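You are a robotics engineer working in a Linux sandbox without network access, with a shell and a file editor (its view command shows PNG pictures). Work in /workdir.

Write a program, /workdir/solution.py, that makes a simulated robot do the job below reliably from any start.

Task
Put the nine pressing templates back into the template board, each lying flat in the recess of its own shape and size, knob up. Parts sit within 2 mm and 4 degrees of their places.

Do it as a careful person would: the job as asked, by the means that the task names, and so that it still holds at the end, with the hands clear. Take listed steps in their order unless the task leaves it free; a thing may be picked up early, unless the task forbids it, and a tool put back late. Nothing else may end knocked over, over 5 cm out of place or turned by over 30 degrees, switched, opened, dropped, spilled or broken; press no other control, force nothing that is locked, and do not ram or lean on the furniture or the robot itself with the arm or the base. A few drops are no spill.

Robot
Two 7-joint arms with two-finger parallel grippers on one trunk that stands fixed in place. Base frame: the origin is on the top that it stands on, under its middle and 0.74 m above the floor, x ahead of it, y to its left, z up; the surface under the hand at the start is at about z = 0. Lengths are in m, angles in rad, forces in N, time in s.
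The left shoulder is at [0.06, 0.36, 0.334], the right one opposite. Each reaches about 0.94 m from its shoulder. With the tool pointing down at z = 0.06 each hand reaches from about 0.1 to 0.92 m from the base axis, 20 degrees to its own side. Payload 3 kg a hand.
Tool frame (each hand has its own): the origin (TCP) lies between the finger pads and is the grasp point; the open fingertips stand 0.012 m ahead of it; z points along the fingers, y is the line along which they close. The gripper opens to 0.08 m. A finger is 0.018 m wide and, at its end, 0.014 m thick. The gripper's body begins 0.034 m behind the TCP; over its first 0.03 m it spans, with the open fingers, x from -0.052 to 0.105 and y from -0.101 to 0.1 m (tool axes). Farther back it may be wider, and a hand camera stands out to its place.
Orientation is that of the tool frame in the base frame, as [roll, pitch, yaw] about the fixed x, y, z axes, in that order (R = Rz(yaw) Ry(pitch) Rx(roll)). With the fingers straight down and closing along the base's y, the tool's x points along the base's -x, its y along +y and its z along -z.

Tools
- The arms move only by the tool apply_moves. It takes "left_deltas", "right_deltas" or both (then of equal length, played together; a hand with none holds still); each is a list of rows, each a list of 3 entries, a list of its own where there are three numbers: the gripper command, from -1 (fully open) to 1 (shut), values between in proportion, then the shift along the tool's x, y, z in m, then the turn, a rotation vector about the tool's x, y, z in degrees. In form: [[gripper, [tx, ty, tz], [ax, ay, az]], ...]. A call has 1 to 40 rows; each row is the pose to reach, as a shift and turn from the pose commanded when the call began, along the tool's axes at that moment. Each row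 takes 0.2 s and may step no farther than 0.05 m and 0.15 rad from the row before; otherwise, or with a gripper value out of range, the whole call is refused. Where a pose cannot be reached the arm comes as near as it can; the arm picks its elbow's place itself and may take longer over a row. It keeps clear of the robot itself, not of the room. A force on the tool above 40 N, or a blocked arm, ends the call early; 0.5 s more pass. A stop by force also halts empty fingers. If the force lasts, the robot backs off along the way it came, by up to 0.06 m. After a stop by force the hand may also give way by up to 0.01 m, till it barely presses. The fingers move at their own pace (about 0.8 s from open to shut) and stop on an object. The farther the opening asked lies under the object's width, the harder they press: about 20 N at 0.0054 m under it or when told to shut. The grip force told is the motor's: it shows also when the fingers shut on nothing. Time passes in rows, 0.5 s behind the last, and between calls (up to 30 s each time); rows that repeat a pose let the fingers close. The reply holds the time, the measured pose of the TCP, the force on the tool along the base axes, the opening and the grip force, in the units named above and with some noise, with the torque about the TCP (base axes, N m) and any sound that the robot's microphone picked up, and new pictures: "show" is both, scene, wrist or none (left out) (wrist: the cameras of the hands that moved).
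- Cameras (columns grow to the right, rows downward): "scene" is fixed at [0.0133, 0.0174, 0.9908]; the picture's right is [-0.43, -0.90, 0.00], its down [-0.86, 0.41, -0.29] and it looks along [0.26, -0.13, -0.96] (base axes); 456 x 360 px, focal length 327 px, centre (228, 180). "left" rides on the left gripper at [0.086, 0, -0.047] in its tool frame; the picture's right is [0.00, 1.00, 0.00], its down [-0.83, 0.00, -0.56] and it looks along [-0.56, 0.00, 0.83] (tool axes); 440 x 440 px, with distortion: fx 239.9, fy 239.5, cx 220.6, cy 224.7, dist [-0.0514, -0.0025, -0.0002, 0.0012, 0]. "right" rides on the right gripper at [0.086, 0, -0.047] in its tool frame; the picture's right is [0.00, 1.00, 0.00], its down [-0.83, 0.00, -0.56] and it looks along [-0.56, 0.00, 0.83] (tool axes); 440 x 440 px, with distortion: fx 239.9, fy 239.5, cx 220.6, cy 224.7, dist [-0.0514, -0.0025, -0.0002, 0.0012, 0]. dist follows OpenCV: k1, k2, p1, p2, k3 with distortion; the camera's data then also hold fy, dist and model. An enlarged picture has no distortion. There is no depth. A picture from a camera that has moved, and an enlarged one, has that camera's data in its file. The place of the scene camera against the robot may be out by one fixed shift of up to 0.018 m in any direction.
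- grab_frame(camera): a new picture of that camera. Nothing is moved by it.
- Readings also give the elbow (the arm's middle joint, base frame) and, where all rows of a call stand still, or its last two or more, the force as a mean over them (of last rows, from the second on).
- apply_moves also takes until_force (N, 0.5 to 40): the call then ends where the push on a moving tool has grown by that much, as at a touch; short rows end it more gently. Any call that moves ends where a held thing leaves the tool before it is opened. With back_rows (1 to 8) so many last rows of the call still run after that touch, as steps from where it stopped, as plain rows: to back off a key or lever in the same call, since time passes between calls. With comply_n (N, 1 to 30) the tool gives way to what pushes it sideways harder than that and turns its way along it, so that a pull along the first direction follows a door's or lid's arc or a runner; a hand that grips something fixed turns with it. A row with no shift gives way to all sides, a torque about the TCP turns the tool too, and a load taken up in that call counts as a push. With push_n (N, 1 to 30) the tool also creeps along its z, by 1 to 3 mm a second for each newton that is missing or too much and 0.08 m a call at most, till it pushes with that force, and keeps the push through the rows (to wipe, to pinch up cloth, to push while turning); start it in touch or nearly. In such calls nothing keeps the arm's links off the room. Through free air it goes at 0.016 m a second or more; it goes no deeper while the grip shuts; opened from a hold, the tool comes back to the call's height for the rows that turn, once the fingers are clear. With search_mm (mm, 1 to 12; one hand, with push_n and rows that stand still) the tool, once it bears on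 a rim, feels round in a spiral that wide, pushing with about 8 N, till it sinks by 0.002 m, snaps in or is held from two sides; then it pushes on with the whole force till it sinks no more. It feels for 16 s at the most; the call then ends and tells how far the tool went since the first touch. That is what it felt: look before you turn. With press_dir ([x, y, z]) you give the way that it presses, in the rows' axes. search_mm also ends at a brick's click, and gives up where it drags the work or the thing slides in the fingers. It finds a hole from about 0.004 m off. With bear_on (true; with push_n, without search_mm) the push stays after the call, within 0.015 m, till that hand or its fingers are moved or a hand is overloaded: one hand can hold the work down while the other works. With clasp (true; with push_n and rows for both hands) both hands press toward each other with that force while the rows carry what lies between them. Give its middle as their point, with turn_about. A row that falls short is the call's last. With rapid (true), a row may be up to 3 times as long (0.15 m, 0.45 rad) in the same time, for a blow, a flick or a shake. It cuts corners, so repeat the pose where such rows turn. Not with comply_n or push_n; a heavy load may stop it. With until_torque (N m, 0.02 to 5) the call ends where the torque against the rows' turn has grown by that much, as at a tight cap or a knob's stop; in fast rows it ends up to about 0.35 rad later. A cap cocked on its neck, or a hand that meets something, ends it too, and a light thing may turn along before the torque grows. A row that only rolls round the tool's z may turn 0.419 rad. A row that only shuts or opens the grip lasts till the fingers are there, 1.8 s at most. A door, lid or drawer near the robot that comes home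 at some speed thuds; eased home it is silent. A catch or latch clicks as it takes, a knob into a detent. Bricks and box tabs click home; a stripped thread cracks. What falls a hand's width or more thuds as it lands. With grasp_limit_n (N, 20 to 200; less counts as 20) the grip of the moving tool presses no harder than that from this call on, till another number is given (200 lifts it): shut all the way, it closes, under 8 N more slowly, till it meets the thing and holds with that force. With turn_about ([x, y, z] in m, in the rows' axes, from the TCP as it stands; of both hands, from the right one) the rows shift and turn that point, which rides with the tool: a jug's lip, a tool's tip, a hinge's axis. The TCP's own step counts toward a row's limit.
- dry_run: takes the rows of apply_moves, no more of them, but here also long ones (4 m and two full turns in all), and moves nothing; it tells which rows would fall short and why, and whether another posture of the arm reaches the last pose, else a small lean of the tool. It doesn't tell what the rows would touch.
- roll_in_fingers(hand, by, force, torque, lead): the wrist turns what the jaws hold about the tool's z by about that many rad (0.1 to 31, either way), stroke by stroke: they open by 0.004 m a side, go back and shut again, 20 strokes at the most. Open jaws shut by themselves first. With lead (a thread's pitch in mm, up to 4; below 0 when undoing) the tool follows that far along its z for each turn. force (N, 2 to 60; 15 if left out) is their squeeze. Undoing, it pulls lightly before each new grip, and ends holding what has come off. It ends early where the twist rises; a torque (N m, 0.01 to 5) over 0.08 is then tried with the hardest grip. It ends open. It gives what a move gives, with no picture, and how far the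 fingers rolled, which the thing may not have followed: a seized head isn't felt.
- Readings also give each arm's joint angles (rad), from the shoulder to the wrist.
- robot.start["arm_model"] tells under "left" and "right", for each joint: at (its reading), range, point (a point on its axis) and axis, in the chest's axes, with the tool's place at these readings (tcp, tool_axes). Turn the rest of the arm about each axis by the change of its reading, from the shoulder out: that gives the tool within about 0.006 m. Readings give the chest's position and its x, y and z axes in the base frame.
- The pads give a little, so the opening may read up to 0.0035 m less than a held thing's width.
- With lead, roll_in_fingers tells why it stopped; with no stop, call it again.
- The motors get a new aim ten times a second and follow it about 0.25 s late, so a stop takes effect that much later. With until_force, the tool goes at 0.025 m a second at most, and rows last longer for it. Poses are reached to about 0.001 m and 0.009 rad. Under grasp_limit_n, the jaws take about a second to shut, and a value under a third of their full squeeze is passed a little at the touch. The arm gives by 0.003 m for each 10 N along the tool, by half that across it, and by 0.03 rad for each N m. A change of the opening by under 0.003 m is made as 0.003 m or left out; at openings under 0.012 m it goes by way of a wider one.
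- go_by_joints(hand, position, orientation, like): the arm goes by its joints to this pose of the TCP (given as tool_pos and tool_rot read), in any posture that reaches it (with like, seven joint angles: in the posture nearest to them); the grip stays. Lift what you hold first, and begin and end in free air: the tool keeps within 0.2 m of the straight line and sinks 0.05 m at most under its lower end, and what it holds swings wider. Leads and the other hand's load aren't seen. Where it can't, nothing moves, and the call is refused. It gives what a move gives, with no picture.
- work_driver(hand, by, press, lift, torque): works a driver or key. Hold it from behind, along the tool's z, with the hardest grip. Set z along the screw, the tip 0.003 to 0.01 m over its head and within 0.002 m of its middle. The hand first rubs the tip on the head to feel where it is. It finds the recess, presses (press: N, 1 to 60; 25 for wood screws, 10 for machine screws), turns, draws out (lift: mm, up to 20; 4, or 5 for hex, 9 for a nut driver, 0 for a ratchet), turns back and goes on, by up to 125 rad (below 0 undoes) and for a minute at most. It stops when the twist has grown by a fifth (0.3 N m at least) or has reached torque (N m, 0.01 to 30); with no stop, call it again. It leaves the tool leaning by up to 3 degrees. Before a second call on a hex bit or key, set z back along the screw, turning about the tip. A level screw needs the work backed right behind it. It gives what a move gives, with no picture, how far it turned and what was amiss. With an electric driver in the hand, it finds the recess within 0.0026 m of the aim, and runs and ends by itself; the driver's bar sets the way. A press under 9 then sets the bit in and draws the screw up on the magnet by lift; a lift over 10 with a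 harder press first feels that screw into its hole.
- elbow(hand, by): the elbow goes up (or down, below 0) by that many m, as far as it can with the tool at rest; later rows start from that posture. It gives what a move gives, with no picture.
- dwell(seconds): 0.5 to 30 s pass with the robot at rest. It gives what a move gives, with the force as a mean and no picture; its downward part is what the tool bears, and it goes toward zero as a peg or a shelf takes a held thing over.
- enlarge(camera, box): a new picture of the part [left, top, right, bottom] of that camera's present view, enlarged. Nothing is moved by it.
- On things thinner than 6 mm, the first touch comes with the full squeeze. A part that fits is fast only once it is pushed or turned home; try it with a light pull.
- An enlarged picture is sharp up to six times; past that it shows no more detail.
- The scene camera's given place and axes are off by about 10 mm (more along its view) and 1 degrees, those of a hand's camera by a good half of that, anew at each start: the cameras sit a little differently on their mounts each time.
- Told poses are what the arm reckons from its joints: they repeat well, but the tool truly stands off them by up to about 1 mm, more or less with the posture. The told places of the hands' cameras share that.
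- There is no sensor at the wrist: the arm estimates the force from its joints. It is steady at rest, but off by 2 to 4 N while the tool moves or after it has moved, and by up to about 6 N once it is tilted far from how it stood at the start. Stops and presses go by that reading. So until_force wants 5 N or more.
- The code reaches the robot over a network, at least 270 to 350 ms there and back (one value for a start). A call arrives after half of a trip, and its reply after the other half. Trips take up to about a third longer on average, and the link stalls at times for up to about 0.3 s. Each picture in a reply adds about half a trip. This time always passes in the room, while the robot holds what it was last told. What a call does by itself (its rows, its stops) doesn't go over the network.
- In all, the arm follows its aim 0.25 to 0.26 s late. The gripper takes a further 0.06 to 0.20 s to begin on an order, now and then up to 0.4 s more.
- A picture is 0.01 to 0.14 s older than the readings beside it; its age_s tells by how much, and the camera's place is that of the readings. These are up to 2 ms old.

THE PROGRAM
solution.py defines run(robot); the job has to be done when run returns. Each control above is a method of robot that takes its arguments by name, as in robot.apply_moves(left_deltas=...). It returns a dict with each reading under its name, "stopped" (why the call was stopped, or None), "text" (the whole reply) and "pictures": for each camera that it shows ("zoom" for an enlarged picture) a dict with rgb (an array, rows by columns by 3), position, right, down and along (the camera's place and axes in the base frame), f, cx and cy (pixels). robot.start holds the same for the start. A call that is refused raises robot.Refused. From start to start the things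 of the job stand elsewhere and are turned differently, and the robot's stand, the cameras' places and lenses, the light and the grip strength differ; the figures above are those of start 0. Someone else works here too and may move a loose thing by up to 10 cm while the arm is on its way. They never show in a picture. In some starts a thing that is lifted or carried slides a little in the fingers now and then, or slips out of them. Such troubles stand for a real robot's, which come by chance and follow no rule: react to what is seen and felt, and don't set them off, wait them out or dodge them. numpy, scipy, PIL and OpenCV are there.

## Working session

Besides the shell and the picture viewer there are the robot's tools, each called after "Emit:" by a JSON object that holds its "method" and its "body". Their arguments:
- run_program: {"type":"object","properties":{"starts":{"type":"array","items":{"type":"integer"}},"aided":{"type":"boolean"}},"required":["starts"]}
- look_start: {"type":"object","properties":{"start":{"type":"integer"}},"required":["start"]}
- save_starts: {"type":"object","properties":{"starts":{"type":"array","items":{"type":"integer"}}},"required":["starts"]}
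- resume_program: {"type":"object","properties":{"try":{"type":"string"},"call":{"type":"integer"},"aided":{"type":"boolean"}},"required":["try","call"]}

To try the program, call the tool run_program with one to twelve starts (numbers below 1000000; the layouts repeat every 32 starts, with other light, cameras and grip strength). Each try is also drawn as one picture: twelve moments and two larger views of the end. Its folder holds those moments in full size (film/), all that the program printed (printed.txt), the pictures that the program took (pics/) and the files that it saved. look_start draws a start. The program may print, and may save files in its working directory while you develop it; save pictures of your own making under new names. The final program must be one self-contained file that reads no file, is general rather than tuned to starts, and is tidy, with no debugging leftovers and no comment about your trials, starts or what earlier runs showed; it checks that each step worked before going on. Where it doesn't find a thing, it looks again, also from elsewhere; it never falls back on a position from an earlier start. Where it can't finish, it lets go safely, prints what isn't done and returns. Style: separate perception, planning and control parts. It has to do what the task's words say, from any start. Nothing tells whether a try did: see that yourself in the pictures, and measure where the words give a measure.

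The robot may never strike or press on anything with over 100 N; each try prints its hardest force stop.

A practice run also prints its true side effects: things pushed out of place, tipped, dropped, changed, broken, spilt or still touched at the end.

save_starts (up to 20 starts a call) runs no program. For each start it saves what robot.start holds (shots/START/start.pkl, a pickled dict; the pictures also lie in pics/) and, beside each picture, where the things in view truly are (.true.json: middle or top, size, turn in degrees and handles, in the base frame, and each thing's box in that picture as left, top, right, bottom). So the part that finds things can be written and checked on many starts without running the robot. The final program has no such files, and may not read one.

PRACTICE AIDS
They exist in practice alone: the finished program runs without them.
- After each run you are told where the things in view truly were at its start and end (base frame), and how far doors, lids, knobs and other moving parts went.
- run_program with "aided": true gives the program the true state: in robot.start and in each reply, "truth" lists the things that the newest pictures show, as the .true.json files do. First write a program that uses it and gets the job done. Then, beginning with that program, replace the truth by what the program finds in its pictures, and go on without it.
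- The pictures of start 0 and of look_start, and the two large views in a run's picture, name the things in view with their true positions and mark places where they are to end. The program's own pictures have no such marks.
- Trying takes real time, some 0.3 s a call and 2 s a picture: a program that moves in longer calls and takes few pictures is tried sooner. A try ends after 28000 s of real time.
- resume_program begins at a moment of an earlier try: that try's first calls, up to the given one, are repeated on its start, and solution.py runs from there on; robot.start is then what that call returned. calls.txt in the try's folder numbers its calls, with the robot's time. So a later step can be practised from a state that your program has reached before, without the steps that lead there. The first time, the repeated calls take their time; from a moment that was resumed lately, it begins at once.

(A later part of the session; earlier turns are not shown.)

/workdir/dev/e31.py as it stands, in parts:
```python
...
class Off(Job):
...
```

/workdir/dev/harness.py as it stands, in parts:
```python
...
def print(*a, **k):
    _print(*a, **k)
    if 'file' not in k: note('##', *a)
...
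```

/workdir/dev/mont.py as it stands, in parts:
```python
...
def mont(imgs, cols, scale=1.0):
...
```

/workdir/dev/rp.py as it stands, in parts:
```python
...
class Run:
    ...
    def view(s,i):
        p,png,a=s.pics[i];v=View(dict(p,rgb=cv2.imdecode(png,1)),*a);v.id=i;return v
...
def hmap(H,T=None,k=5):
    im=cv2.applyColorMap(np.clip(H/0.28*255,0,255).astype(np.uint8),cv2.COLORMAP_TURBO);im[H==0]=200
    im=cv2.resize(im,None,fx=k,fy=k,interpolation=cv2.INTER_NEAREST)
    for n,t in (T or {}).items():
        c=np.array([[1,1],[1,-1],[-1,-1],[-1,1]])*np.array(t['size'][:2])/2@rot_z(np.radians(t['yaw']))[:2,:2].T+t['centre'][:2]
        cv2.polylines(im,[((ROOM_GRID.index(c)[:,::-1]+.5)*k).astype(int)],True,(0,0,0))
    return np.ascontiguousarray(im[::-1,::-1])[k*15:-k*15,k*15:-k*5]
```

```bash
cd /workdir; sed -n '13,$p' runs/019_start0/notes.txt | grep -v "^.*sight_board" | cut -c1-230
```

```text
[109s c69 p21] plan round pocket inf None flip 0 lean 0.00 spot None (1.1s)
[109s c69 p21] plan green collar 0.4 right flip 0 lean 0.00 spot None (0.8s)
[145s c73 p22] refit_template green collar sup 1.00 n108 [195.6 103.9   1.1] y107.9 t0.0 TRUE [197. 103.  12.] y108.0 t0 (0.1s)
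[159s c83 p23] fit_grip green collar sup 1.00 n83 change [-0.2  0.1  0.5] [ 0.1  0.1 -0.5] w0.0149 (0.0s)
[166s c86 p23] TEST DROP green collar [172.6 107.9  84.9] y53.1 t89.3
[170s c89 p23] ## green collar: test drop
[176s c93 p24] search green collar None None (0.2s)
[176s c93 p24] clues green collar [[0.229, 0.063, 0.019]] TRUE [223.  68.  13.] y55.0 t122 (0.2s)
[179s c96 p25] search green collar None None (0.2s)
[193s c105 p28] fit_silhouettes green collar 4 views 0.95 [231.5  62.9  18.8] y54.6 t121.3 (0.2s)
[193s c105 p28] examine green collar at [0.23 0.06 0.02] -> [231.5  62.9  18.8] y54.6 t121.3 TRUE [223.  68.  13.] y55.0 t122 (17.8s)
[193s c105 p28] plan_righting green collar 1.1 right tool [210.1  53.5  34.9] y-125.2 t148.7 grasp [-20.13 -19.87   2.  ] -> [159.5 134.9  22.5] y90.2 t49.8 (1.4s)
[193s c105 p28] plan green collar 1.1 right flip 0 lean 1.57 spot [159.5 134.9  22.5] y90.2 t49.8 (1.4s)
[205s c112 p28] ## green collar: the hand didn't get to its place
[212s c117 p29] search green collar None None (0.1s)
[212s c117 p29] clues green collar [[0.229, 0.063, 0.019]] TRUE [223.  68.  13.] y55.0 t122 (0.2s)
[216s c120 p30] search green collar None None (0.3s)
[229s c129 p33] fit_silhouettes green collar 4 views 0.95 [231.4  62.9  19.2] y54.6 t121.1 (0.2s)
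[229s c129 p33] examine green collar at [0.23 0.06 0.02] -> [231.4  62.9  19.2] y54.6 t121.1 TRUE [223.  68.  13.] y55.0 t122 (16.7s)
[229s c129 p33] plan_righting green collar 1.1 right tool [210.   53.4  35.3] y-125.1 t148.9 grasp [-20.22 -19.78   2.  ] -> [159.5 134.9  22.5] y90.4 t49.8 (1.5s)
[229s c129 p33] plan green collar 1.1 right flip 0 lean 1.57 spot [159.5 134.9  22.5] y90.4 t49.8 (1.5s)
[247s c139 p33] stopped apply_moves stopped in row 5 (right hand): the held thing left the tool; the commanded pose 
[247s c139 p33] ## green collar: the fingers are empty
[247s c139 p33] ## green collar: it has left the fingers
[256s c145 p34] search green collar None None (0.2s)
[256s c145 p34] clues green collar [[0.23, 0.056, 0.019]] TRUE [225.  62.  13.] y52.0 t122 (0.2s)
[259s c148 p35] search green collar None None (0.3s)
[273s c157 p38] fit_silhouettes green collar 4 views 0.95 [233.   56.6  19.1] y52.3 t120.8 (0.2s)
[273s c157 p38] examine green collar at [0.23 0.06 0.02] -> [233.   56.6  19.1] y52.3 t120.8 TRUE [225.  62.  13.] y52.0 t122 (18.5s)
[273s c157 p38] plan_righting green collar 1.0 right tool [210.1  46.4  35.2] y-127.5 t149.2 grasp [-22.11 -19.88   2.  ] -> [159.5 124.9  22.5] y90.2 t49.8 (1.5s)
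[273s c157 p38] plan green collar 1.0 right flip 0 lean 1.57 spot [159.5 124.9  22.5] y90.2 t49.8 (1.5s)
[291s c167 p38] stopped apply_moves stopped in row 5 (right hand): the held thing left the tool; the commanded pose 
[291s c167 p38] ## green collar: the fingers are empty
[291s c167 p38] ## green collar: it has left the fingers
[299s c173 p39] search green collar None None (0.2s)
[299s c173 p39] clues green collar [[0.229, 0.041, 0.019]] TRUE [223.  47.  13.] y52.0 t122 (0.2s)
[303s c176 p40] search green collar None None (0.2s)
[316s c185 p43] fit_silhouettes green collar 4 views 0.95 [231.9  41.   18.9] y51.6 t120.8 (0.2s)
[316s c185 p43] examine green collar at [0.23 0.04 0.02] -> [231.9  41.   18.9] y51.6 t120.8 TRUE [223.  47.  13.] y52.0 t122 (16.7s)
[316s c185 p43] plan_righting green collar 0.6 right tool [211.4  34.2  35. ] y51.9 t149.2 grasp [-18.18 -19.84   2.  ] -> [ 49.5 124.9  22.5] y90.3 t49.8 (1.2s)
[316s c185 p43] plan green collar 0.6 right flip 0 lean 1.57 spot [ 49.5 124.9  22.5] y90.3 t49.8 (1.2s)
[352s c204 p43] lower height -1.5 off [-0.2  1.2 -0.8] [-0.1 -0.3  0.1] F[-0.6, 2.0, -0.1] q[ 0.23  0.96  0.99  2.37 -0.31  0.52 -3.31] (9.7s)
[357s c206 p43] plan green collar 0.7 right flip 0 lean 0.00 spot None (0.4s)
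[359s c208 p43] REFUSED go_by_joints it found no way there; nothing moved
[359s c208 p43] plan_route right refused 1 stops 3 from [ 0.23  0.59  1.15  2.4  -0.39  0.7  -2.68] to [ 0.7   0.45  0.81  2.4  -0.68  0.52 -1.95] (0.1s)
[363s c211 p43] REFUSED go_by_joints it found no way there; nothing moved
[363s c211 p43] plan_route right refused 2 stops 2 from [ 0.55  0.35  0.92  2.45 -0.53  0.7  -2.1 ] to [ 0.7   0.45  0.81  2.4  -0.68  0.52 -1.95] (0.0s)
[366s c213 p43] REFUSED go_by_joints it found no way there; nothing moved
[366s c213 p43] plan_route right refused 3 stops 2 from [ 0.49  0.01  0.74  2.48 -0.49  0.74 -2.17] to [ 0.7   0.45  0.81  2.4  -0.68  0.52 -1.95] (0.1s)
[367s c215 p43] REFUSED go_by_joints it found no way there; nothing moved
[367s c215 p43] plan_route right refused 4 stops 2 from [ 0.56 -0.06  0.79  2.51 -0.32  0.99 -2.31] to [ 0.7   0.45  0.81  2.4  -0.68  0.52 -1.95] (0.1s)
[369s c217 p43] REFUSED go_by_joints it found no way there; nothing moved
[369s c217 p43] plan_route right refused 5 stops 2 from [ 0.45  0.18  0.97  2.48 -0.24  0.69 -2.24] to [ 0.7   0.45  0.81  2.4  -0.68  0.52 -1.95] (0.0s)
[371s c219 p43] REFUSED go_by_joints it found no way there; nothing moved
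[371s c219 p43] plan_route right refused 6 stops 2 from [ 0.28 -0.1   0.85  2.51 -0.29  0.82 -2.44] to [ 0.7   0.45  0.81  2.4  -0.68  0.52 -1.95] (0.1s)
[373s c221 p43] REFUSED go_by_joints it found no way there; nothing moved
[373s c221 p43] ## green collar: no route was found
[373s c221 p43] plan green collar 1.1 right flip 0 lean 0.00 spot None (1.1s)
[380s c225 p44] refit_template green collar sup 1.00 n112 [ 46.3 122.4   1.4] y82.7 t0.0 TRUE [ 48. 122.  12.] y83.0 t0 (0.1s)
[394s c235 p45] fit_grip green collar sup 0.99 n76 change [ 3.  -1.6 -2.4] [-5.3 -5.7  3.4] w0.0149 (0.2s)
[403s c240 p46] fit_grip green collar sup 0.87 n69 change [-0.2 -0.4 -0.5] [-0.  -0.1  0.5] w0.0149 (0.2s)
[412s c246 p46] stopped apply_moves stopped in row 7 (right hand): the force on the tool changed by as much as was a
[412s c246 p46] lower height 3.1 off [ 1.3 -0.1  3.1] [-0.2  0.  -0.1] F[-0.3, -2.2, 5.8] q[ 0.23  0.27  0.18  2.83  0.06 -0.09 -0.46] (9.3s)
[417s c250 p47] is_seated green collar True sup 0.94 n99 [ 0.5 -0.1  0.2] [0.  0.  0.2] tilt 0.2 TRUE [ 399. -202.   26.] y-90.0 t0 (0.1s)
[417s c250 p47] ## green collar: in its recess
[417s c250 p47] plan large pocket 1.2 right flip 0 lean 0.00 spot None (1.4s)
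[424s c253 p48] refit_template large pocket sup 0.99 n132 [ 380.1 -402.     1.3] y159.6 t0.0 TRUE [ 381. -401.   12.] y159.0 t0 (0.1s)
[438s c263 p49] fit_grip large pocket sup 1.00 n78 change [ 1.3 -0.3  0.2] [ 0.5  0.1 -0.3] w0.0149 (0.0s)
[438s c263 p49] plan_route right refused 0 stops None from [-0.02 -0.03 -0.11  2.96  0.    0.22  1.27] to [-0.43  1.33  1.12  2.68 -0.22 -0.07  1.53] (5.9s)
[438s c263 p49] ## large pocket: no route was found
[449s c266 p50] fit_grip large pocket sup 0.96 n76 change [-0.5 -0.4  0.2] [-0.1  0.2  0.3] w0.0149 (0.0s)
[455s c270 p50] lower height 0.7 off [-0.4 -0.1  0.7] [0.2 0.  0. ] F[1.2, 0.2, 5.3] q[ 0.26  0.37  0.08  2.55 -0.14  0.24 -0.05] (9.0s)
[460s c274 p51] is_seated large pocket True sup 1.00 n134 [-0.4 -0.2  0.5] [-0.1  0.   0.2] tilt 0.6 TRUE [ 474. -202.   26.] y-90.0 t0 (0.1s)
[460s c274 p51] ## large pocket: in its recess
[460s c274 p51] plan cuff 1.4 left flip 0 lean 0.00 spot None (3.2s)
[480s c284 p54] calibrate_mount [-5.   0.4  7.5] [0.2 0.4 0. ] board [ 399.9 -114.9   19.1] y-90.1 t0.0 [(0.86, 574), (0.71, 471), (0.74, 487)] (0.3s)
[488s c288 p55] refit_template cuff sup 1.00 n115 [ 354.  -315.2    1.2] y-164.8 t0.0 TRUE [ 354. -315.   12.] y-165.0 t0 (0.1s)
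[502s c298 p56] fit_grip cuff sup 0.98 n86 change [-0.4  0.2  0.1] [ 0.7 -0.1  0.3] w0.0149 (0.0s)
[509s c301 p56] TEST DROP cuff [169.6  88.1  84.8] y-70.7 t89.7
[513s c304 p56] ## cuff: test drop
[516s c307 p57] search cuff None None (3.1s)
[516s c307 p57] clues cuff [[0.236, 0.055, 0.019], [-0.009, 0.014, 0.019], [0.024, -0.031, 0.019], [0.048, 0.028, 0.019], [0.421, 0.214, 0.019], [0.274, -0.133, 0.019], [-0.008, 0.269, 0.019], [0.449, 0.276, 0.019], [0.464, 0.24, 
[523s c310 p58] search cuff None None (0.3s)
[536s c319 p61] fit_silhouettes cuff 4 views 0.65 [242.4  52.1  20. ] y-101.9 t130.4 (0.2s)
[536s c319 p61] search cuff None None (0.4s)
[536s c319 p61] examine cuff at [0.24 0.06 0.02] -> [242.4  52.1  20. ] y-101.9 t130.4 TRUE [230.  55.  12.] y-101.0 t115 (20.3s)
[536s c319 p61] plan_righting cuff 2.4 right tool [225.4  36.5  33.9] y81.4 t148.2 grasp [19.69 18.34  2.  ] -> [ 339.5 -315.1   22.5] y-86.7 t49.8 (0.7s)
[536s c319 p61] plan cuff 2.4 right flip 0 lean 1.72 spot [ 339.5 -315.1   22.5] y-86.7 t49.8 (0.7s)
[566s c332 p61] stopped apply_moves stopped in row 6 (right hand): the held thing left the tool; the commanded pose 
[566s c332 p61] ## cuff: the move was stopped: stopped in row 6 (right hand): the held thing left the tool; the commanded pose is now the measured one
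[566s c332 p61] ## cuff: it has left the fingers
[574s c337 p62] search cuff [ 341.  -288.9    1.4] y-103.7 t0.2 0.85 (4.2s)
[574s c337 p62] clues cuff [[0.341, -0.289, 0.001], [0.141, -0.373, 0.019], [0.567, -0.263, 0.019], [0.567, -0.246, 0.019], [0.268, -0.14, 0.019], [0.101, -0.287, 0.019], [0.448, -0.469, 0.019], [0.448, -0.508, 0.019], [0.373, -0.
[582s c340 p63] search cuff [ 342.1 -286.6   11.7] y-103.4 t0.1 0.78 (3.3s)
[582s c340 p63] refit_template cuff sup 0.72 n93 [ 340.7 -288.6    1.1] y-103.2 t0.0 TRUE [ 341. -288.   12.] y-103.0 t0 (0.1s)
[598s c349 p66] fit_silhouettes cuff 3 views 0.38 [ 334.6 -282.6   25.1] y-76.8 t168.4 (0.3s)
[598s c349 p66] search cuff [ 340.8 -288.3    2. ] y-103.3 t0.3 0.75 (2.7s)
[598s c349 p66] refit_template cuff sup 0.69 n354 [ 340.8 -288.4    1.6] y-103.4 t0.0 TRUE [ 341. -288.   12.] y-103.0 t0 (0.6s)
[598s c349 p66] examine cuff at [ 0.34 -0.29  0.  ] -> [ 340.8 -288.4    1.6] y-103.4 t0.0 TRUE [ 341. -288.   12.] y-103.0 t0 (28.6s)
[598s c349 p66] plan cuff 1.7 right flip 0 lean 0.25 spot None (3.1s)
[610s c352 p67] refit_template cuff sup 0.86 n103 [ 340.7 -288.2    1.6] y-103.4 t0.0 TRUE [ 341. -288.   12.] y-103.0 t0 (0.1s)
[612s c354 p68] search cuff [ 339.9 -287.4    3.7] y-103.3 t0.4 0.83 (5.2s)
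[612s c354 p68] refit_template cuff sup 0.90 n107 [ 340.6 -288.2    1. ] y-103.2 t0.0 TRUE [ 341. -288.   12.] y-103.0 t0 (0.0s)
[630s c363 p69] fit_grip cuff sup 1.00 n88 change [0.4 0.6 0.5] [ 0.1 -0.  -0.4] w0.0149 (0.0s)
[636s c367 p70] fit_grip cuff sup 0.98 n86 change [-0.2  0.1  0.1] [-0.1  0.2  0.1] w0.0145 (0.0s)
[646s c373 p70] stopped apply_moves stopped in row 8 (right hand): the force on the tool changed by as much as was a
[646s c373 p70] lower height 0.6 off [ 0.2 -0.5  0.6] [ 0.2 -0.   0.1] F[0.8, 0.7, 1.0] q[0.52 0.38 0.32 2.5  0.14 0.45 0.68] (12.0s)
[651s c377 p71] is_seated cuff True sup 0.92 n110 [ 0.4 -0.3  0.6] [ 0.1 -0.   0.2] tilt 0.3 TRUE [326. -27.  26.] y-90.0 t0 (0.1s)
[651s c377 p71] ## cuff: in its recess
[651s c377 p71] plan flap 1.5 left flip 0 lean 0.00 spot None (3.4s)
[665s c382 p72] refit_template flap sup 1.00 n106 [206.1  -6.7   1.3] y-29.8 t0.0 TRUE [206.  -8.  12.] y-30.0 t0 (0.1s)
[678s c391 p73] fit_grip flap sup 1.00 n55 change [ 0.4  0.4 -0. ] [ 0.1 -0.1  0.1] w0.0149 (0.0s)
[684s c394 p73] TEST DROP flap [258.   93.6  82.5] y62.6 t83.6
[688s c397 p73] ## flap: test drop
[691s c400 p74] search flap [289.  169.7   3.9] y-138.1 t0.2 0.95 (1.4s)
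[691s c400 p74] clues flap [[0.289, 0.17, 0.004], [0.278, 0.155, 0.019], [0.306, 0.177, 0.019], [0.296, 0.249, 0.019], [0.296, 0.322, 0.019]] TRUE [288. 172.  12.] y-138.0 t0 (1.5s)
[696s c403 p75] search flap [289.3 171.4   1.6] y-138.5 t0.2 0.94 (1.6s)
[696s c403 p75] refit_template flap sup 0.97 n113 [289.1 171.3  -0.2] y-139.0 t0.0 TRUE [288. 172.  12.] y-138.0 t0 (0.1s)
[696s c403 p75] examine flap at [0.29 0.17 0.  ] -> [289.1 171.3  -0.2] y-139.0 t0.0 TRUE [288. 172.  12.] y-138.0 t0 (6.9s)
[696s c403 p75] plan flap 2.2 right flip 0 lean 0.25 spot None (4.1s)
[712s c408 p76] refit_template flap sup 0.98 n105 [288.4 169.9   0.7] y-138.0 t0.0 TRUE [288. 172.  12.] y-138.0 t0 (0.1s)
[725s c416 p77] fit_grip flap sup 1.00 n61 change [ 0.2 -0.8  0.9] [ 0.  -0.2 -0.3] w0.0149 (0.0s)
[731s c420 p78] fit_grip flap sup 0.97 n59 change [-0.2 -0.1 -0.1] [ 0.1  0.1 -0.2] w0.0145 (0.0s)
[740s c426 p78] stopped apply_moves stopped in row 8 (right hand): the force on the tool changed by as much as was a
[740s c426 p78] lower height 0.6 off [0.3 0.3 0.6] [ 0.3 -0.1  0.1] F[0.7, 1.6, 2.4] q[0.21 0.2  0.3  2.84 0.47 0.3  0.39] (10.9s)
[745s c430 p79] is_seated flap True sup 1.00 n107 [0.6 0.5 0.5] [-0.  -0.   0.4] tilt 1.1 TRUE [ 326. -203.   26.] y-90.0 t0 (0.1s)
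[745s c430 p79] ## flap: in its recess
[745s c430 p79] plan placket 1.8 left flip 0 lean 0.00 spot None (2.9s)
[758s c435 p80] refit_template placket sup 1.00 n102 [ 245.5 -125.8    1.2] y81.9 t0.0 TRUE [ 245. -125.   12.] y82.0 t0 (0.2s)
[772s c444 p81] fit_grip placket sup 1.00 n50 change [-0.  -0.6 -0.2] [-0.2  0.3  0.1] w0.0145 (0.0s)
[777s c447 p81] TEST DROP placket [178.   82.9  84.7] y106.9 t86.1
[781s c450 p81] ## placket: test drop
[785s c453 p82] search placket None None (1.4s)
[785s c453 p82] clues placket [[0.173, 0.104, 0.019]] TRUE [177. 111.  10.] y133.0 t104 (1.4s)
[790s c456 p83] search placket None None (0.1s)
[803s c465 p86] fit_silhouettes placket 4 views 0.89 [169.3 103.5  12.3] y133.1 t103.0 (0.2s)
[803s c465 p86] examine placket at [0.17 0.1  0.02] -> [169.3 103.5  12.3] y133.1 t103.0 TRUE [177. 111.  10.] y133.0 t104 (16.9s)
[803s c465 p86] plan_righting placket 0.2 right tool [186.7  92.3  25.5] y-47.0 t167.0 grasp [-20.06  13.91   2.  ] -> [ 339.5 -305.1   27.1] y-90.2 t49.8 (1.1s)
[803s c465 p86] plan placket 0.2 right flip 0 lean 1.57 spot [ 339.5 -305.1   27.1] y-90.2 t49.8 (1.1s)
[837s c481 p86] lower height -1.5 off [-0.9 -1.  -1.3] [ 0.1  0.  -0.2] F[1.0, 2.6, -0.9] q[0.09 0.35 0.1  2.55 0.11 0.94 1.67] (8.1s)
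[841s c483 p86] plan placket 1.3 right flip 0 lean 0.25 spot None (2.1s)
[848s c486 p87] refit_template placket None (0.1s)
[850s c488 p88] search placket None None (1.9s)
[850s c488 p88] ## placket: it isn't seen where it was
[856s c491 p89] search placket None None (3.4s)
[856s c491 p89] clues placket [[0.326, -0.299, 0.019]] TRUE [ 317. -299.   10.] y-93.0 t104 (3.5s)
[863s c494 p90] search placket None None (3.7s)
[879s c503 p93] fit_silhouettes placket 4 views 0.83 [ 327.9 -299.4   13. ] y-93.0 t101.0 (0.1s)
[879s c503 p93] examine placket at [ 0.33 -0.3   0.02] -> [ 327.9 -299.4   13. ] y-93.0 t101.0 TRUE [ 317. -299.   10.] y-93.0 t104 (22.9s)
[879s c503 p93] plan_righting placket 1.2 left tool [ 324.3 -279.2   26.4] y-93.1 t169.0 grasp [-20.05  13.92   2.  ] -> [199.5  84.9  27.1] y-120.1 t49.8 (1.1s)
[879s c503 p93] plan placket 1.2 left flip 0 lean 1.57 spot [199.5  84.9  27.1] y-120.1 t49.8 (1.1s)
[923s c523 p93] lower height -1.5 off [ 0.8 -1.  -1.2] [-0.   0.  -0.1] F[1.6, 1.2, -0.2] q[0.6  0.36 0.29 2.55 0.17 0.92 1.8 ] (9.5s)
[927s c525 p93] plan placket 0.5 right flip 0 lean 0.00 spot None (0.6s)
[937s c530 p94] refit_template placket None (0.1s)
[939s c532 p95] search placket [186.9  97.6   2.8] y-127.1 t0.4 0.72 (0.3s)
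[939s c532 p95] refit_template placket sup 0.65 n64 [185.1  97.    0.2] y-126.6 t0.0 TRUE [182.  98.  10.] y-128.0 t104 (0.0s)
[939s c532 p95] ## placket: it doesn't lie where it was seen before
[939s c532 p95] plan placket 0.5 right flip 0 lean 0.00 spot None (0.5s)
[944s c535 p96] refit_template placket sup 0.75 n77 [188.2  94.1   6.9] y-126.0 t19.6 TRUE [182.  98.  10.] y-128.0 t104 (0.1s)
[947s c537 p97] search placket None None (2.0s)
[947s c537 p97] ## placket: it doesn't lie where it was seen before
[947s c537 p97] plan placket 1.3 right flip 0 lean 0.25 spot None (2.6s)
[958s c540 p98] refit_template placket None (0.1s)
[960s c542 p99] search placket None None (2.5s)
[960s c542 p99] ## placket: it isn't seen where it was
[967s c545 p100] search placket None None (1.0s)
[967s c545 p100] clues placket [[0.189, 0.094, 0.019]] TRUE [182.  98.  10.] y-128.0 t104 (1.0s)
[972s c548 p101] search placket None None (0.1s)
[986s c557 p104] fit_silhouettes placket 4 views 0.81 [191.   91.5  12.8] y-127.5 t101.5 (0.1s)
[986s c557 p104] examine placket at [0.19 0.09 0.02] -> [191.   91.5  12.8] y-127.5 t101.5 TRUE [182.  98.  10.] y-128.0 t104 (16.5s)
[986s c557 p104] plan_righting placket 0.3 right tool [199.5 110.3  26.2] y-127.6 t168.5 grasp [-20.03  13.96   2.  ] -> [ 339.5 -305.1   27.1] y-90.1 t49.8 (1.0s)
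[986s c557 p104] plan placket 0.3 right flip 0 lean 1.57 spot [ 339.5 -305.1   27.1] y-90.1 t49.8 (1.0s)
[1018s c575 p104] lower height -1.1 off [ 0.3 -1.  -0.6] [-0.2 -0.  -0.2] F[2.3, 4.0, 1.1] q[ 0.11  0.34  0.07  2.54  0.13  0.95 -1.49] (12.8s)
[1022s c577 p104] plan small pocket 1.9 left flip 0 lean 0.00 spot None (1.6s)
[1032s c582 p105] refit_template small pocket sup 0.98 n84 [ 166.7 -143.1    1.1] y-160.6 t0.0 TRUE [ 167. -143.   12.] y-160.0 t0 (0.1s)
[1046s c592 p106] fit_grip small pocket sup 1.00 n40 change [ 0.1  0.1 -0. ] [ 0.1 -0.2  0.4] w0.0149 (0.0s)
[1054s c596 p106] TEST DROP small pocket [130.7 -35.6  83.1] y-154.8 t84.8
[1058s c599 p106] ## small pocket: test drop
[1063s c603 p107] search small pocket None None (0.5s)
[1063s c603 p107] clues small pocket [[0.181, -0.062, 0.019]] TRUE [187. -65.  13.] y-40.0 t124 (0.5s)
[1067s c606 p108] search small pocket None None (0.3s)
[1080s c615 p111] fit_silhouettes small pocket 4 views 0.94 [180.3 -58.2  18.2] y-41.3 t122.3 (0.1s)
[1080s c615 p111] examine small pocket at [ 0.18 -0.06  0.02] -> [180.3 -58.2  18.2] y-41.3 t122.3 TRUE [187. -65.  13.] y-40.0 t124 (17.6s)
[1080s c615 p111] plan_righting small pocket 1.4 left tool [181.6 -77.6  35.7] y-130.1 t147.7 grasp [22.17 13.74  2.  ] -> [139.5 144.9  21. ] y-58.9 t49.8 (0.8s)
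[1080s c615 p111] plan small pocket 1.4 left flip 0 lean 1.57 spot [139.5 144.9  21. ] y-58.9 t49.8 (0.8s)
[1114s c632 p111] lower height -1.5 off [-1.1  0.6 -1. ] [0.1 0.4 0. ] F[1.5, 0.2, -1.7] q[ 0.7   0.29  0.36  2.71 -0.08  0.88 -1.45] (8.8s)
[1118s c634 p111] plan small pocket 1.1 right flip 0 lean 0.00 spot None (1.4s)
[1131s c640 p112] refit_template small pocket sup 0.98 n84 [141.2 149.1   1.4] y-61.8 t0.0 TRUE [141. 149.  12.] y-62.0 t0 (0.1s)
[1141s c647 p113] fit_grip small pocket sup 1.00 n40 change [ 0.6  0.1 -0.3] [ 0.2 -0.2  0.2] w0.0149 (0.0s)
[1146s c651 p114] fit_grip small pocket sup 0.95 n38 change [ 0.2  0.1 -0. ] [ 0.2 -0.1  0.1] w0.0149 (0.2s)
[1155s c657 p114] stopped apply_moves stopped in row 8 (right hand): the force on the tool changed by as much as was a
[1155s c657 p114] lower height 1.8 off [0.2 1.  1.8] [ 0.  -0.1 -0.1] F[0.5, 0.6, 2.6] q[ 0.49  0.51  0.16  2.25 -0.18  0.39  1.33] (10.3s)
[1160s c661 p115] is_seated small pocket True sup 0.98 n87 [-0.2  0.8  0.3] [ 0.1  0.  -0. ] tilt 0.5 TRUE [475. -27.  26.] y-90.0 t0 (0.1s)
[1160s c661 p115] ## small pocket: in its recess
[1160s c661 p115] plan red collar 3.4 left flip 0 lean 0.20 spot None (3.3s)
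[1177s c668 p116] refit_template red collar sup 1.00 n104 [ 256.9 -389.8    1. ] y42.6 t0.0 TRUE [ 258. -390.   12.] y43.0 t0 (0.1s)
[1191s c678 p117] fit_grip red collar sup 1.00 n67 change [ 0.3 -0.3  0.6] [ 0. -0.  0.] w0.0145 (0.0s)
[1198s c681 p117] TEST DROP red collar [132.9 -34.7  88.8] y-73.4 t97.5
[1202s c684 p117] ## red collar: test drop
[1208s c688 p118] search red collar None None (0.5s)
[1208s c688 p118] clues red collar [[0.247, 0.017, 0.019]] TRUE [251.  13.  10.] y18.0 t112 (0.5s)
[1212s c691 p119] search red collar None None (0.2s)
[1224s c700 p122] fit_silhouettes red collar 4 views 0.89 [246.6  21.9  15.2] y18.3 t111.7 (0.1s)
[1224s c700 p122] examine red collar at [0.25 0.02 0.02] -> [246.6  21.9  15.2] y18.3 t111.7 TRUE [251.  13.  10.] y18.0 t112 (18.6s)
[1224s c700 p122] plan_righting red collar 2.7 right tool [230.9   6.8  31.1] y-159.0 t166.9 grasp [-17.54  20.41   2.  ] -> [ 49.5 124.9  24. ] y-115.3 t49.8 (0.9s)
[1224s c700 p122] plan red collar 2.7 right flip 0 lean 1.72 spot [ 49.5 124.9  24. ] y-115.3 t49.8 (0.9s)
[1261s c719 p122] lower height -2.1 off [-0.2 -1.4 -1.6] [0.3 0.1 0. ] F[-0.7, 3.8, 0.7] q[ 0.33  0.9   0.95  2.48  0.07  0.03 -3.21] (9.8s)
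[1265s c721 p122] plan red collar 2.3 right flip 0 lean 0.00 spot None (2.8s)
[1272s c724 p123] refit_template red collar sup 1.00 n122 [ 48.7 125.9   1.8] y-101.2 t0.0 TRUE [ 48. 126.  12.] y-102.0 t0 (0.1s)
[1272s c724 p123] ## red collar: it doesn't lie where it was seen before
[1272s c724 p123] plan red collar 2.1 right flip 0 lean 0.00 spot None (1.7s)
[1285s c729 p124] refit_template red collar sup 1.00 n110 [ 49.7 126.3   1.4] y-101.6 t0.0 TRUE [ 48. 126.  12.] y-102.0 t0 (0.1s)
[1297s c737 p124] stopped apply_moves stopped in row 7 (right hand): the held thing left the tool; the commanded pose 
[1297s c737 p124] ## red collar: the fingers are empty
[1297s c737 p124] ## red collar: it has left the fingers
[1304s c741 p124] posture off [ 1.48 -0.03 -0.13  2.48  0.87  0.81  1.05] [-0.25 -0.    0.25  0.    0.01  0.   -0.01]
[1306s c743 p125] search red collar [ 53.2 124.2   2.3] y-105.9 t0.0 1.0 (0.4s)
[1306s c743 p125] clues red collar [[0.053, 0.124, 0.002], [0.046, 0.109, 0.019], [0.062, 0.14, 0.019], [0.348, 0.256, 0.019]] TRUE [ 52. 124.  12.] y-106.0 t0 (0.4s)
[1310s c746 p126] search red collar [ 53.3 124.4   0.9] y-105.6 t0.1 1.0 (0.2s)
[1310s c746 p126] refit_template red collar sup 1.00 n122 [ 53.3 124.4   0.6] y-105.7 t0.0 TRUE [ 52. 124.  12.] y-106.0 t0 (0.1s)
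[1310s c746 p126] examine red collar at [0.05 0.12 0.  ] -> [ 53.3 124.4   0.6] y-105.7 t0.0 TRUE [ 52. 124.  12.] y-106.0 t0 (6.2s)
[1310s c746 p126] plan red collar 2.2 right flip 0 lean 0.25 spot None (2.7s)
[1322s c750 p127] refit_template red collar sup 1.00 n122 [ 52.8 123.9   1.2] y-105.8 t0.0 TRUE [ 52. 124.  12.] y-106.0 t0 (0.1s)
[1336s c760 p128] fit_grip red collar sup 1.00 n45 change [ 0.1 -0.7  0.1] [-0.1  0.  -0.2] w0.0149 (0.0s)
[1346s c764 p129] fit_grip red collar sup 0.98 n49 change [-1.5 -0.8 -1.3] [-0.5  0.4 -1.6] w0.0145 (0.0s)
[1355s c770 p129] stopped apply_moves stopped in row 8 (right hand): the force on the tool changed by as much as was a
[1355s c770 p129] lower height 1.3 off [-0.   0.2  1.3] [-0.  -0.2 -0.3] F[0.5, 1.3, 1.6] q[0.26 0.45 0.45 2.5  0.18 0.17 1.68] (10.7s)
[1361s c774 p130] is_seated red collar True sup 0.99 n121 [0.4 0.5 0. ] [ 0.   0.  -0.5] tilt 0.2 TRUE [399. -28.  26.] y-90.0 t0 (0.1s)
[1361s c774 p130] ## red collar: in its recess
[1361s c774 p130] plan medium pocket 6.8 right flip 0 lean 0.85 spot [199.5  84.9   0. ] y-150.0 t0.0 (3.9s)
[1372s c778 p131] refit_template medium pocket None (0.1s)
[1374s c780 p132] search medium pocket [643.8 136.2   3.1] y-54.7 t0.3 0.97 (0.2s)
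[1374s c780 p132] refit_template medium pocket sup 0.90 n105 [645.8 136.1   0.7] y-54.3 t0.0 TRUE [647. 136.  12.] y-55.0 t0 (0.1s)
[1374s c780 p132] ## medium pocket: it doesn't lie where it was seen before
[1374s c780 p132] plan medium pocket inf None flip 0 lean 0.00 spot None (0.1s)
[1380s c784 p133] refit_template medium pocket sup 1.00 n117 [645.8 136.1   1.2] y-54.6 t0.0 TRUE [647. 136.  12.] y-55.0 t0 (0.0s)
[1380s c784 p133] ## medium pocket: no way to take it was found
[1380s c784 p133] plan round pocket 5.6 right flip 0 lean 0.85 spot [199.5  84.9   0. ] y110.0 t0.0 (3.0s)
[1390s c788 p134] refit_template round pocket sup 0.94 n119 [101.5  39.1   0.9] y98.5 t0.0 TRUE [102.  39.  12.] y98.0 t0 (0.1s)
[1413s c801 p134] lower height 1.2 off [ 0.2 -1.1  1.2] [0.  0.  0.1] F[0.5, 1.8, 5.7] q[0.77 0.8  0.39 1.85 0.07 1.32 0.42] (11.2s)
[1418s c803 p134] plan round pocket 0.3 right flip 0 lean 0.00 spot None (0.6s)
[1423s c806 p135] refit_template round pocket sup 1.00 n126 [201.3  86.3   1.1] y109.9 t0.0 TRUE [201.  86.  12.] y110.0 t0 (0.1s)
[1437s c816 p136] fit_grip round pocket sup 1.00 n79 change [-0.4  0.  -0.8] [ 0.2 -0.1  0.6] w0.0149 (0.0s)
[1443s c819 p136] TEST DROP round pocket [128.1 -52.8  85.1] y146.5 t89.3
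[1448s c822 p136] ## round pocket: test drop
[1451s c825 p137] search round pocket None None (0.1s)
[1451s c825 p137] clues round pocket [[0.109, 0.01, 0.019]] TRUE [116.   7.  14.] y-112.0 t135 (0.1s)
[1455s c828 p138] search round pocket None None (0.2s)
[1470s c837 p141] fit_silhouettes round pocket 4 views 0.97 [108.2  10.2  22.6] y-111.7 t134.7 (0.2s)
[1470s c837 p141] examine round pocket at [0.11 0.01 0.02] -> [108.2  10.2  22.6] y-111.7 t134.7 TRUE [116.   7.  14.] y-112.0 t135 (19.8s)
[1470s c837 p141] plan_righting round pocket 2.6 right tool [127.9   2.5  41.2] y-111.4 t143.9 grasp [ -0.23 -28.     2.  ] -> [189.5  74.9  20. ] y120.3 t49.8 (0.9s)
[1470s c837 p141] plan round pocket 2.6 right flip 0 lean 1.72 spot [189.5  74.9  20. ] y120.3 t49.8 (0.9s)
[1506s c857 p141] lower height -0.9 off [-0.4  0.5 -0.7] [ 0.2  0.2 -0.1] F[1.8, 1.0, 2.7] q[ 1.22  0.6  -0.1   2.03  0.47  1.18  1.84] (10.3s)
[1510s c859 p141] plan round pocket 0.3 right flip 0 lean 0.00 spot None (0.8s)
[1522s c863 p142] refit_template round pocket sup 0.98 n123 [191.   74.    1.6] y120.6 t0.0 TRUE [192.  75.  12.] y121.0 t0 (0.1s)
[1536s c873 p143] fit_grip round pocket sup 0.96 n69 change [0.3 0.5 0.1] [-0.  -0.   0.6] w0.0149 (0.0s)
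[1544s c877 p144] fit_grip round pocket sup 1.00 n73 change [-0.3 -0.3 -0.5] [-0.1 -0.1 -0.2] w0.0149 (0.0s)
[1549s c880 p144] lower height 0.2 off [-0.1  0.3  0.2] [ 0.  -0.2  0.1] F[-1.1, -0.8, 6.9] q[ 0.46  0.33  0.12  2.62 -0.2   0.19 -0.27] (7.2s)
[1554s c884 p145] is_seated round pocket True sup 1.00 n126 [0.1 0.3 0.3] [ 0.  -0.1  0.3] tilt 0.3 TRUE [ 400. -115.   26.] y-90.0 t0 (0.1s)
[1554s c884 p145] ## round pocket: in its recess
[1558s c887 p146] search_moved_board [ 399.4 -115.1   19. ] y-89.9 t0.3 (0.6s)
[1563s c890 p147] search_moved_board [ 399.8 -115.1   19.4] y-90.0 t0.2 (0.5s)
[1563s c890 p147] fit_seated small pocket sup 0.98 n173 [-0.3  0.8  0.2] [-0.1 -0.  -0.1] TRUE [475. -27.  26.] y-90.0 t0 (0.0s)
[1563s c890 p147] fit_seated large pocket sup 1.00 n262 [-0.2  0.1 -0. ] [-0.2  0.1  0.1] TRUE [ 474. -202.   26.] y-90.0 t0 (0.0s)
[1563s c890 p147] fit_seated red collar sup 0.58 n122 [-0.1  0.8 -0.1] [-0.  -0.  -0.6] TRUE [399. -28.  26.] y-90.0 t0 (0.0s)
[1563s c890 p147] fit_seated round pocket sup 0.61 n153 [0.5 0.3 0.5] [-0.   0.  -0.3] TRUE [ 400. -115.   26.] y-90.0 t0 (0.0s)
[1563s c890 p147] fit_seated green collar sup 0.67 n163 [ 0.5  0.1 -0.6] [-0.1  0.  -0. ] TRUE [ 399. -202.   26.] y-90.0 t0 (0.0s)
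[1563s c890 p147] fit_seated cuff None TRUE [326. -27.  26.] y-90.0 t0 (0.0s)
[1568s c893 p148] is_seated cuff False sup 0.92 n119 [ 0.5 -0.4  0.1] [ 0.  -0.   0.2] tilt 4.4 TRUE [326. -27.  26.] y-90.0 t0 (0.1s)
[1568s c893 p148] refit_template cuff sup 0.95 n123 [325.8 -26.8  18.2] y-89.9 t0.0 TRUE [326. -27.  26.] y-90.0 t0 (0.2s)
[1568s c893 p148] fit_seated flap sup 0.82 n184 [ 0.5  0.1 -0.2] [0.  0.  0.1] TRUE [ 326. -203.   26.] y-90.0 t0 (0.0s)
[1573s c895 p148] ## Not done: medium pocket, cuff, placket
```

View /workdir/runs/019_start0/film.png

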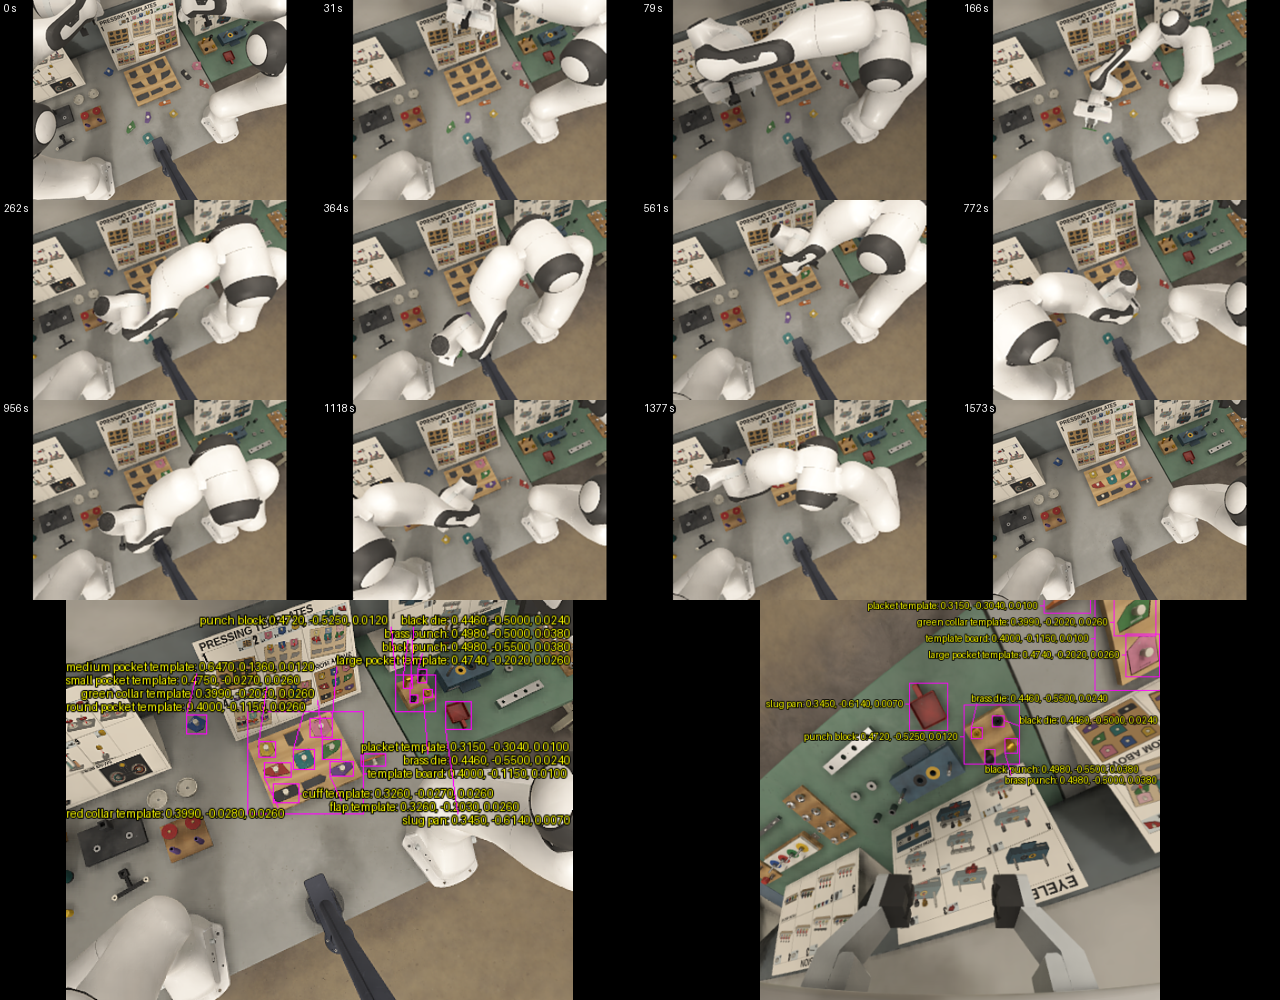

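```bash
cd /workdir/dev; cat > e35.py <<'EOF'
from e31 import *
R=Run('19_0');J=Off(R);T=[T for n,a,r,T in R.events if T][-1]
for n,t in T.items():
    if t['centre'][0]>0.5: print(n,t['centre'],t['size'],t['yaw'])
H=[r for n,a,r,T in R.events if n=='heights'][-1]
ims=[hmap(H,T)]
vs=[np.clip(R.view(i).rgb[...,::-1],0,255).astype(np.uint8) for i in (132,133,2,5)]
cv2.imwrite('../view/a.png',ims[0]);cv2.imwrite('../view/b.png',mont([cv2.resize(v,(500,500)) for v in vs],2))
EOF
python3 e35.py; cat e27.py
```

```text
from rp import *
import os
ims=[]
for n in sys.argv[1:]:
    r=Run(n);(loose,board,bare,grid,mounts,greys),_,T=r.ev('survey')[0]
    job=Job.__new__(Job);job.room=Room();job.room.board=board;job.loose={t:p for t,p in loose};cam=Cameras(None);cam.mounts=dict(mounts);cam.greys=dict(greys)
    groups=[[cam.adjusted('right',r.view(i+k)) for k in range(3)] for i in range(1,19,3)]
    f=f'/tmp/st_{n}.npy'
    if not os.path.exists(f): np.save(f,[stereo_heights(v,p) for v,*p in groups])
    stereo=list(zip([g[0] for g in groups],np.load(f)))
    job.room.set_heights(*map_heights(stereo,job.is_known))
    for p in job.loose.values(): job.room.clear_round(p[:3,3])
    h=hmap(np.maximum(job.room.measured,job.room.suspected),T,4);m=hmap(job.room.measured,T,4)
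    ims.append(label((h//2+m//2),n))
cv2.imwrite('../view/b.png',mont(ims,2))Traceback (most recent call last):
  File "/workdir/dev/e35.py", line 2, in <module>
    R=Run('19_0');J=Off(R);T=[T for n,a,r,T in R.events if T][-1]
                    ~~~^^^
  File "/workdir/dev/e31.py", line 10, in __init__
    for (t,views,g),r,T in R.ev('refit_template'): s.cameras.greys[s.hands[views[0].id]]=views[0].grey
        ^^^^^^^^^^^
ValueError: too many values to unpack (expected 3)
```

View /workdir/view/a.png

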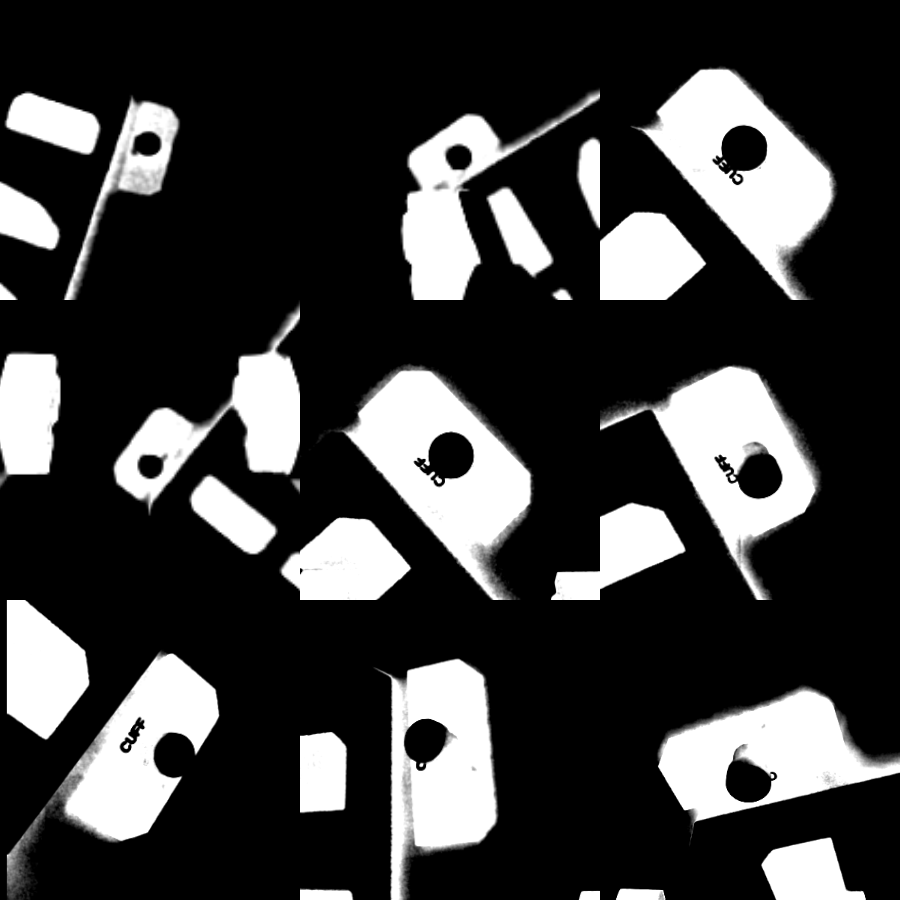

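View /workdir/view/b.png

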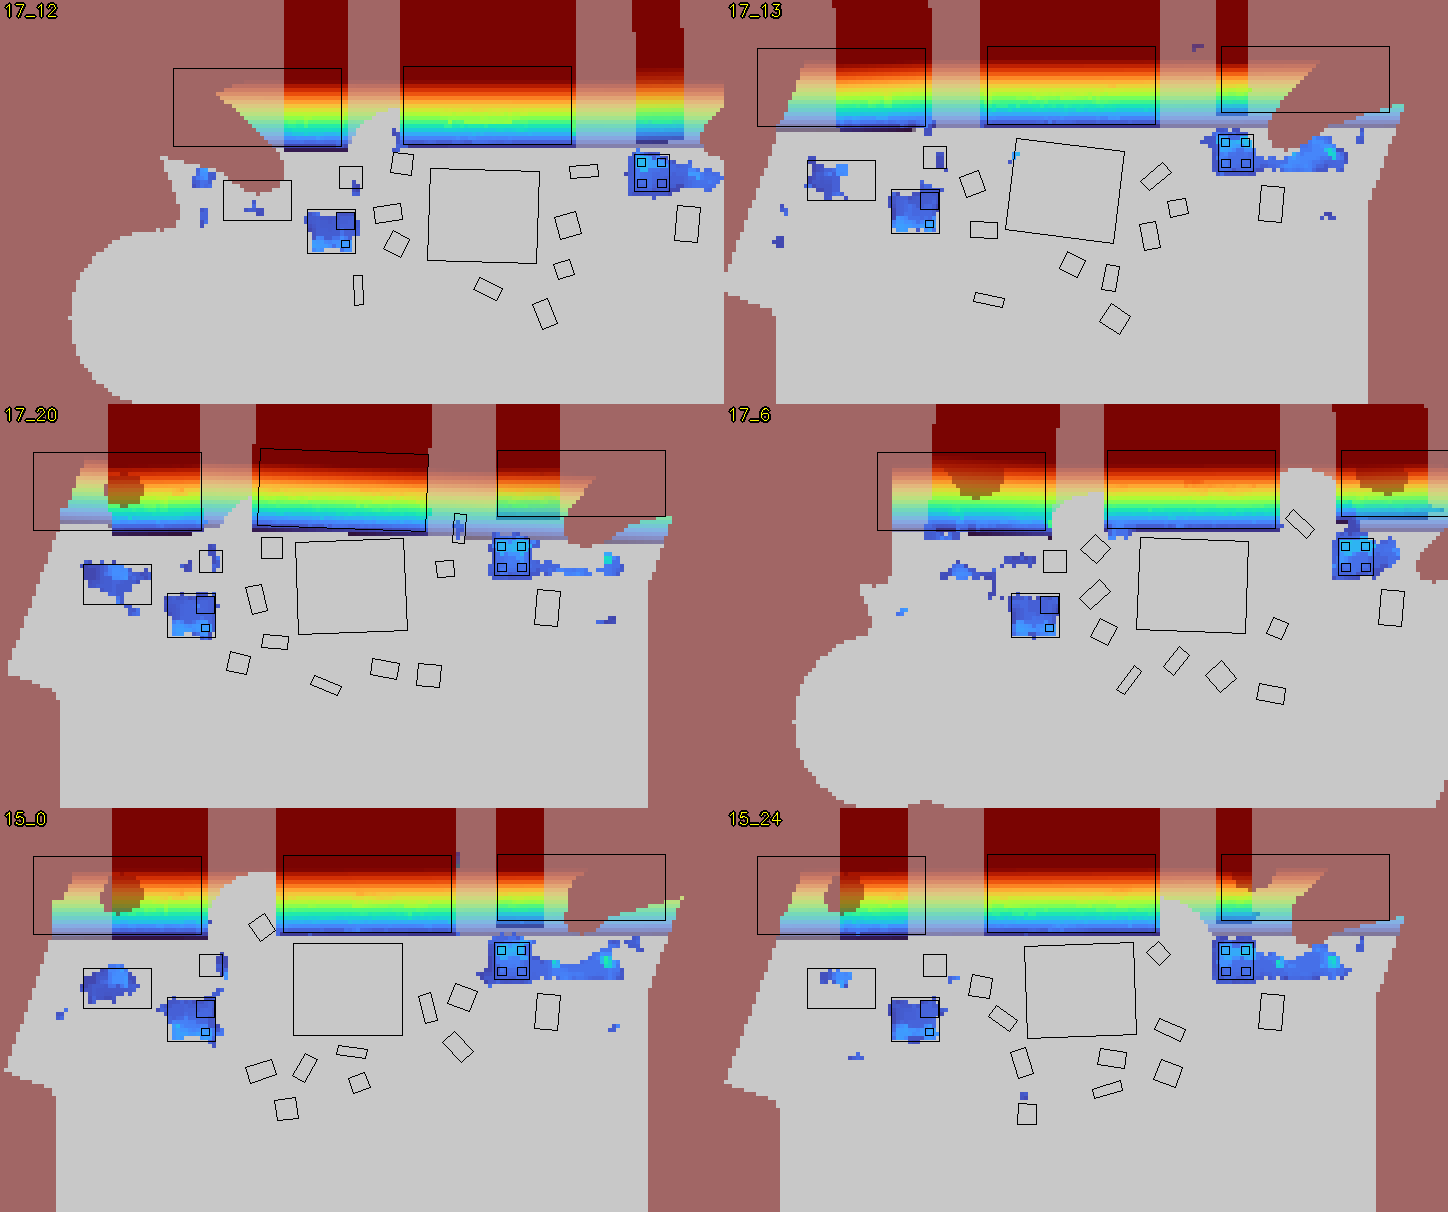

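```bash
cd /workdir/dev; sed -i 's/for (t,views,g),r,T in R.ev/for (t,views,g,*_),r,T in R.ev/' e31.py; python3 e35.py
```

```text
medium pocket template [0.647, 0.136, 0.012] [0.047, 0.051, 0.024] -55.0
template leaflet [0.64, -0.163, 0.133] [0.42, 0.193, 0.265] -90.0
cone stand leaflet [0.636, 0.46, 0.133] [0.42, 0.193, 0.265] -90.0
eyelet jig leaflet [0.656, -0.7, 0.14] [0.42, 0.165, 0.279] -90.0
```

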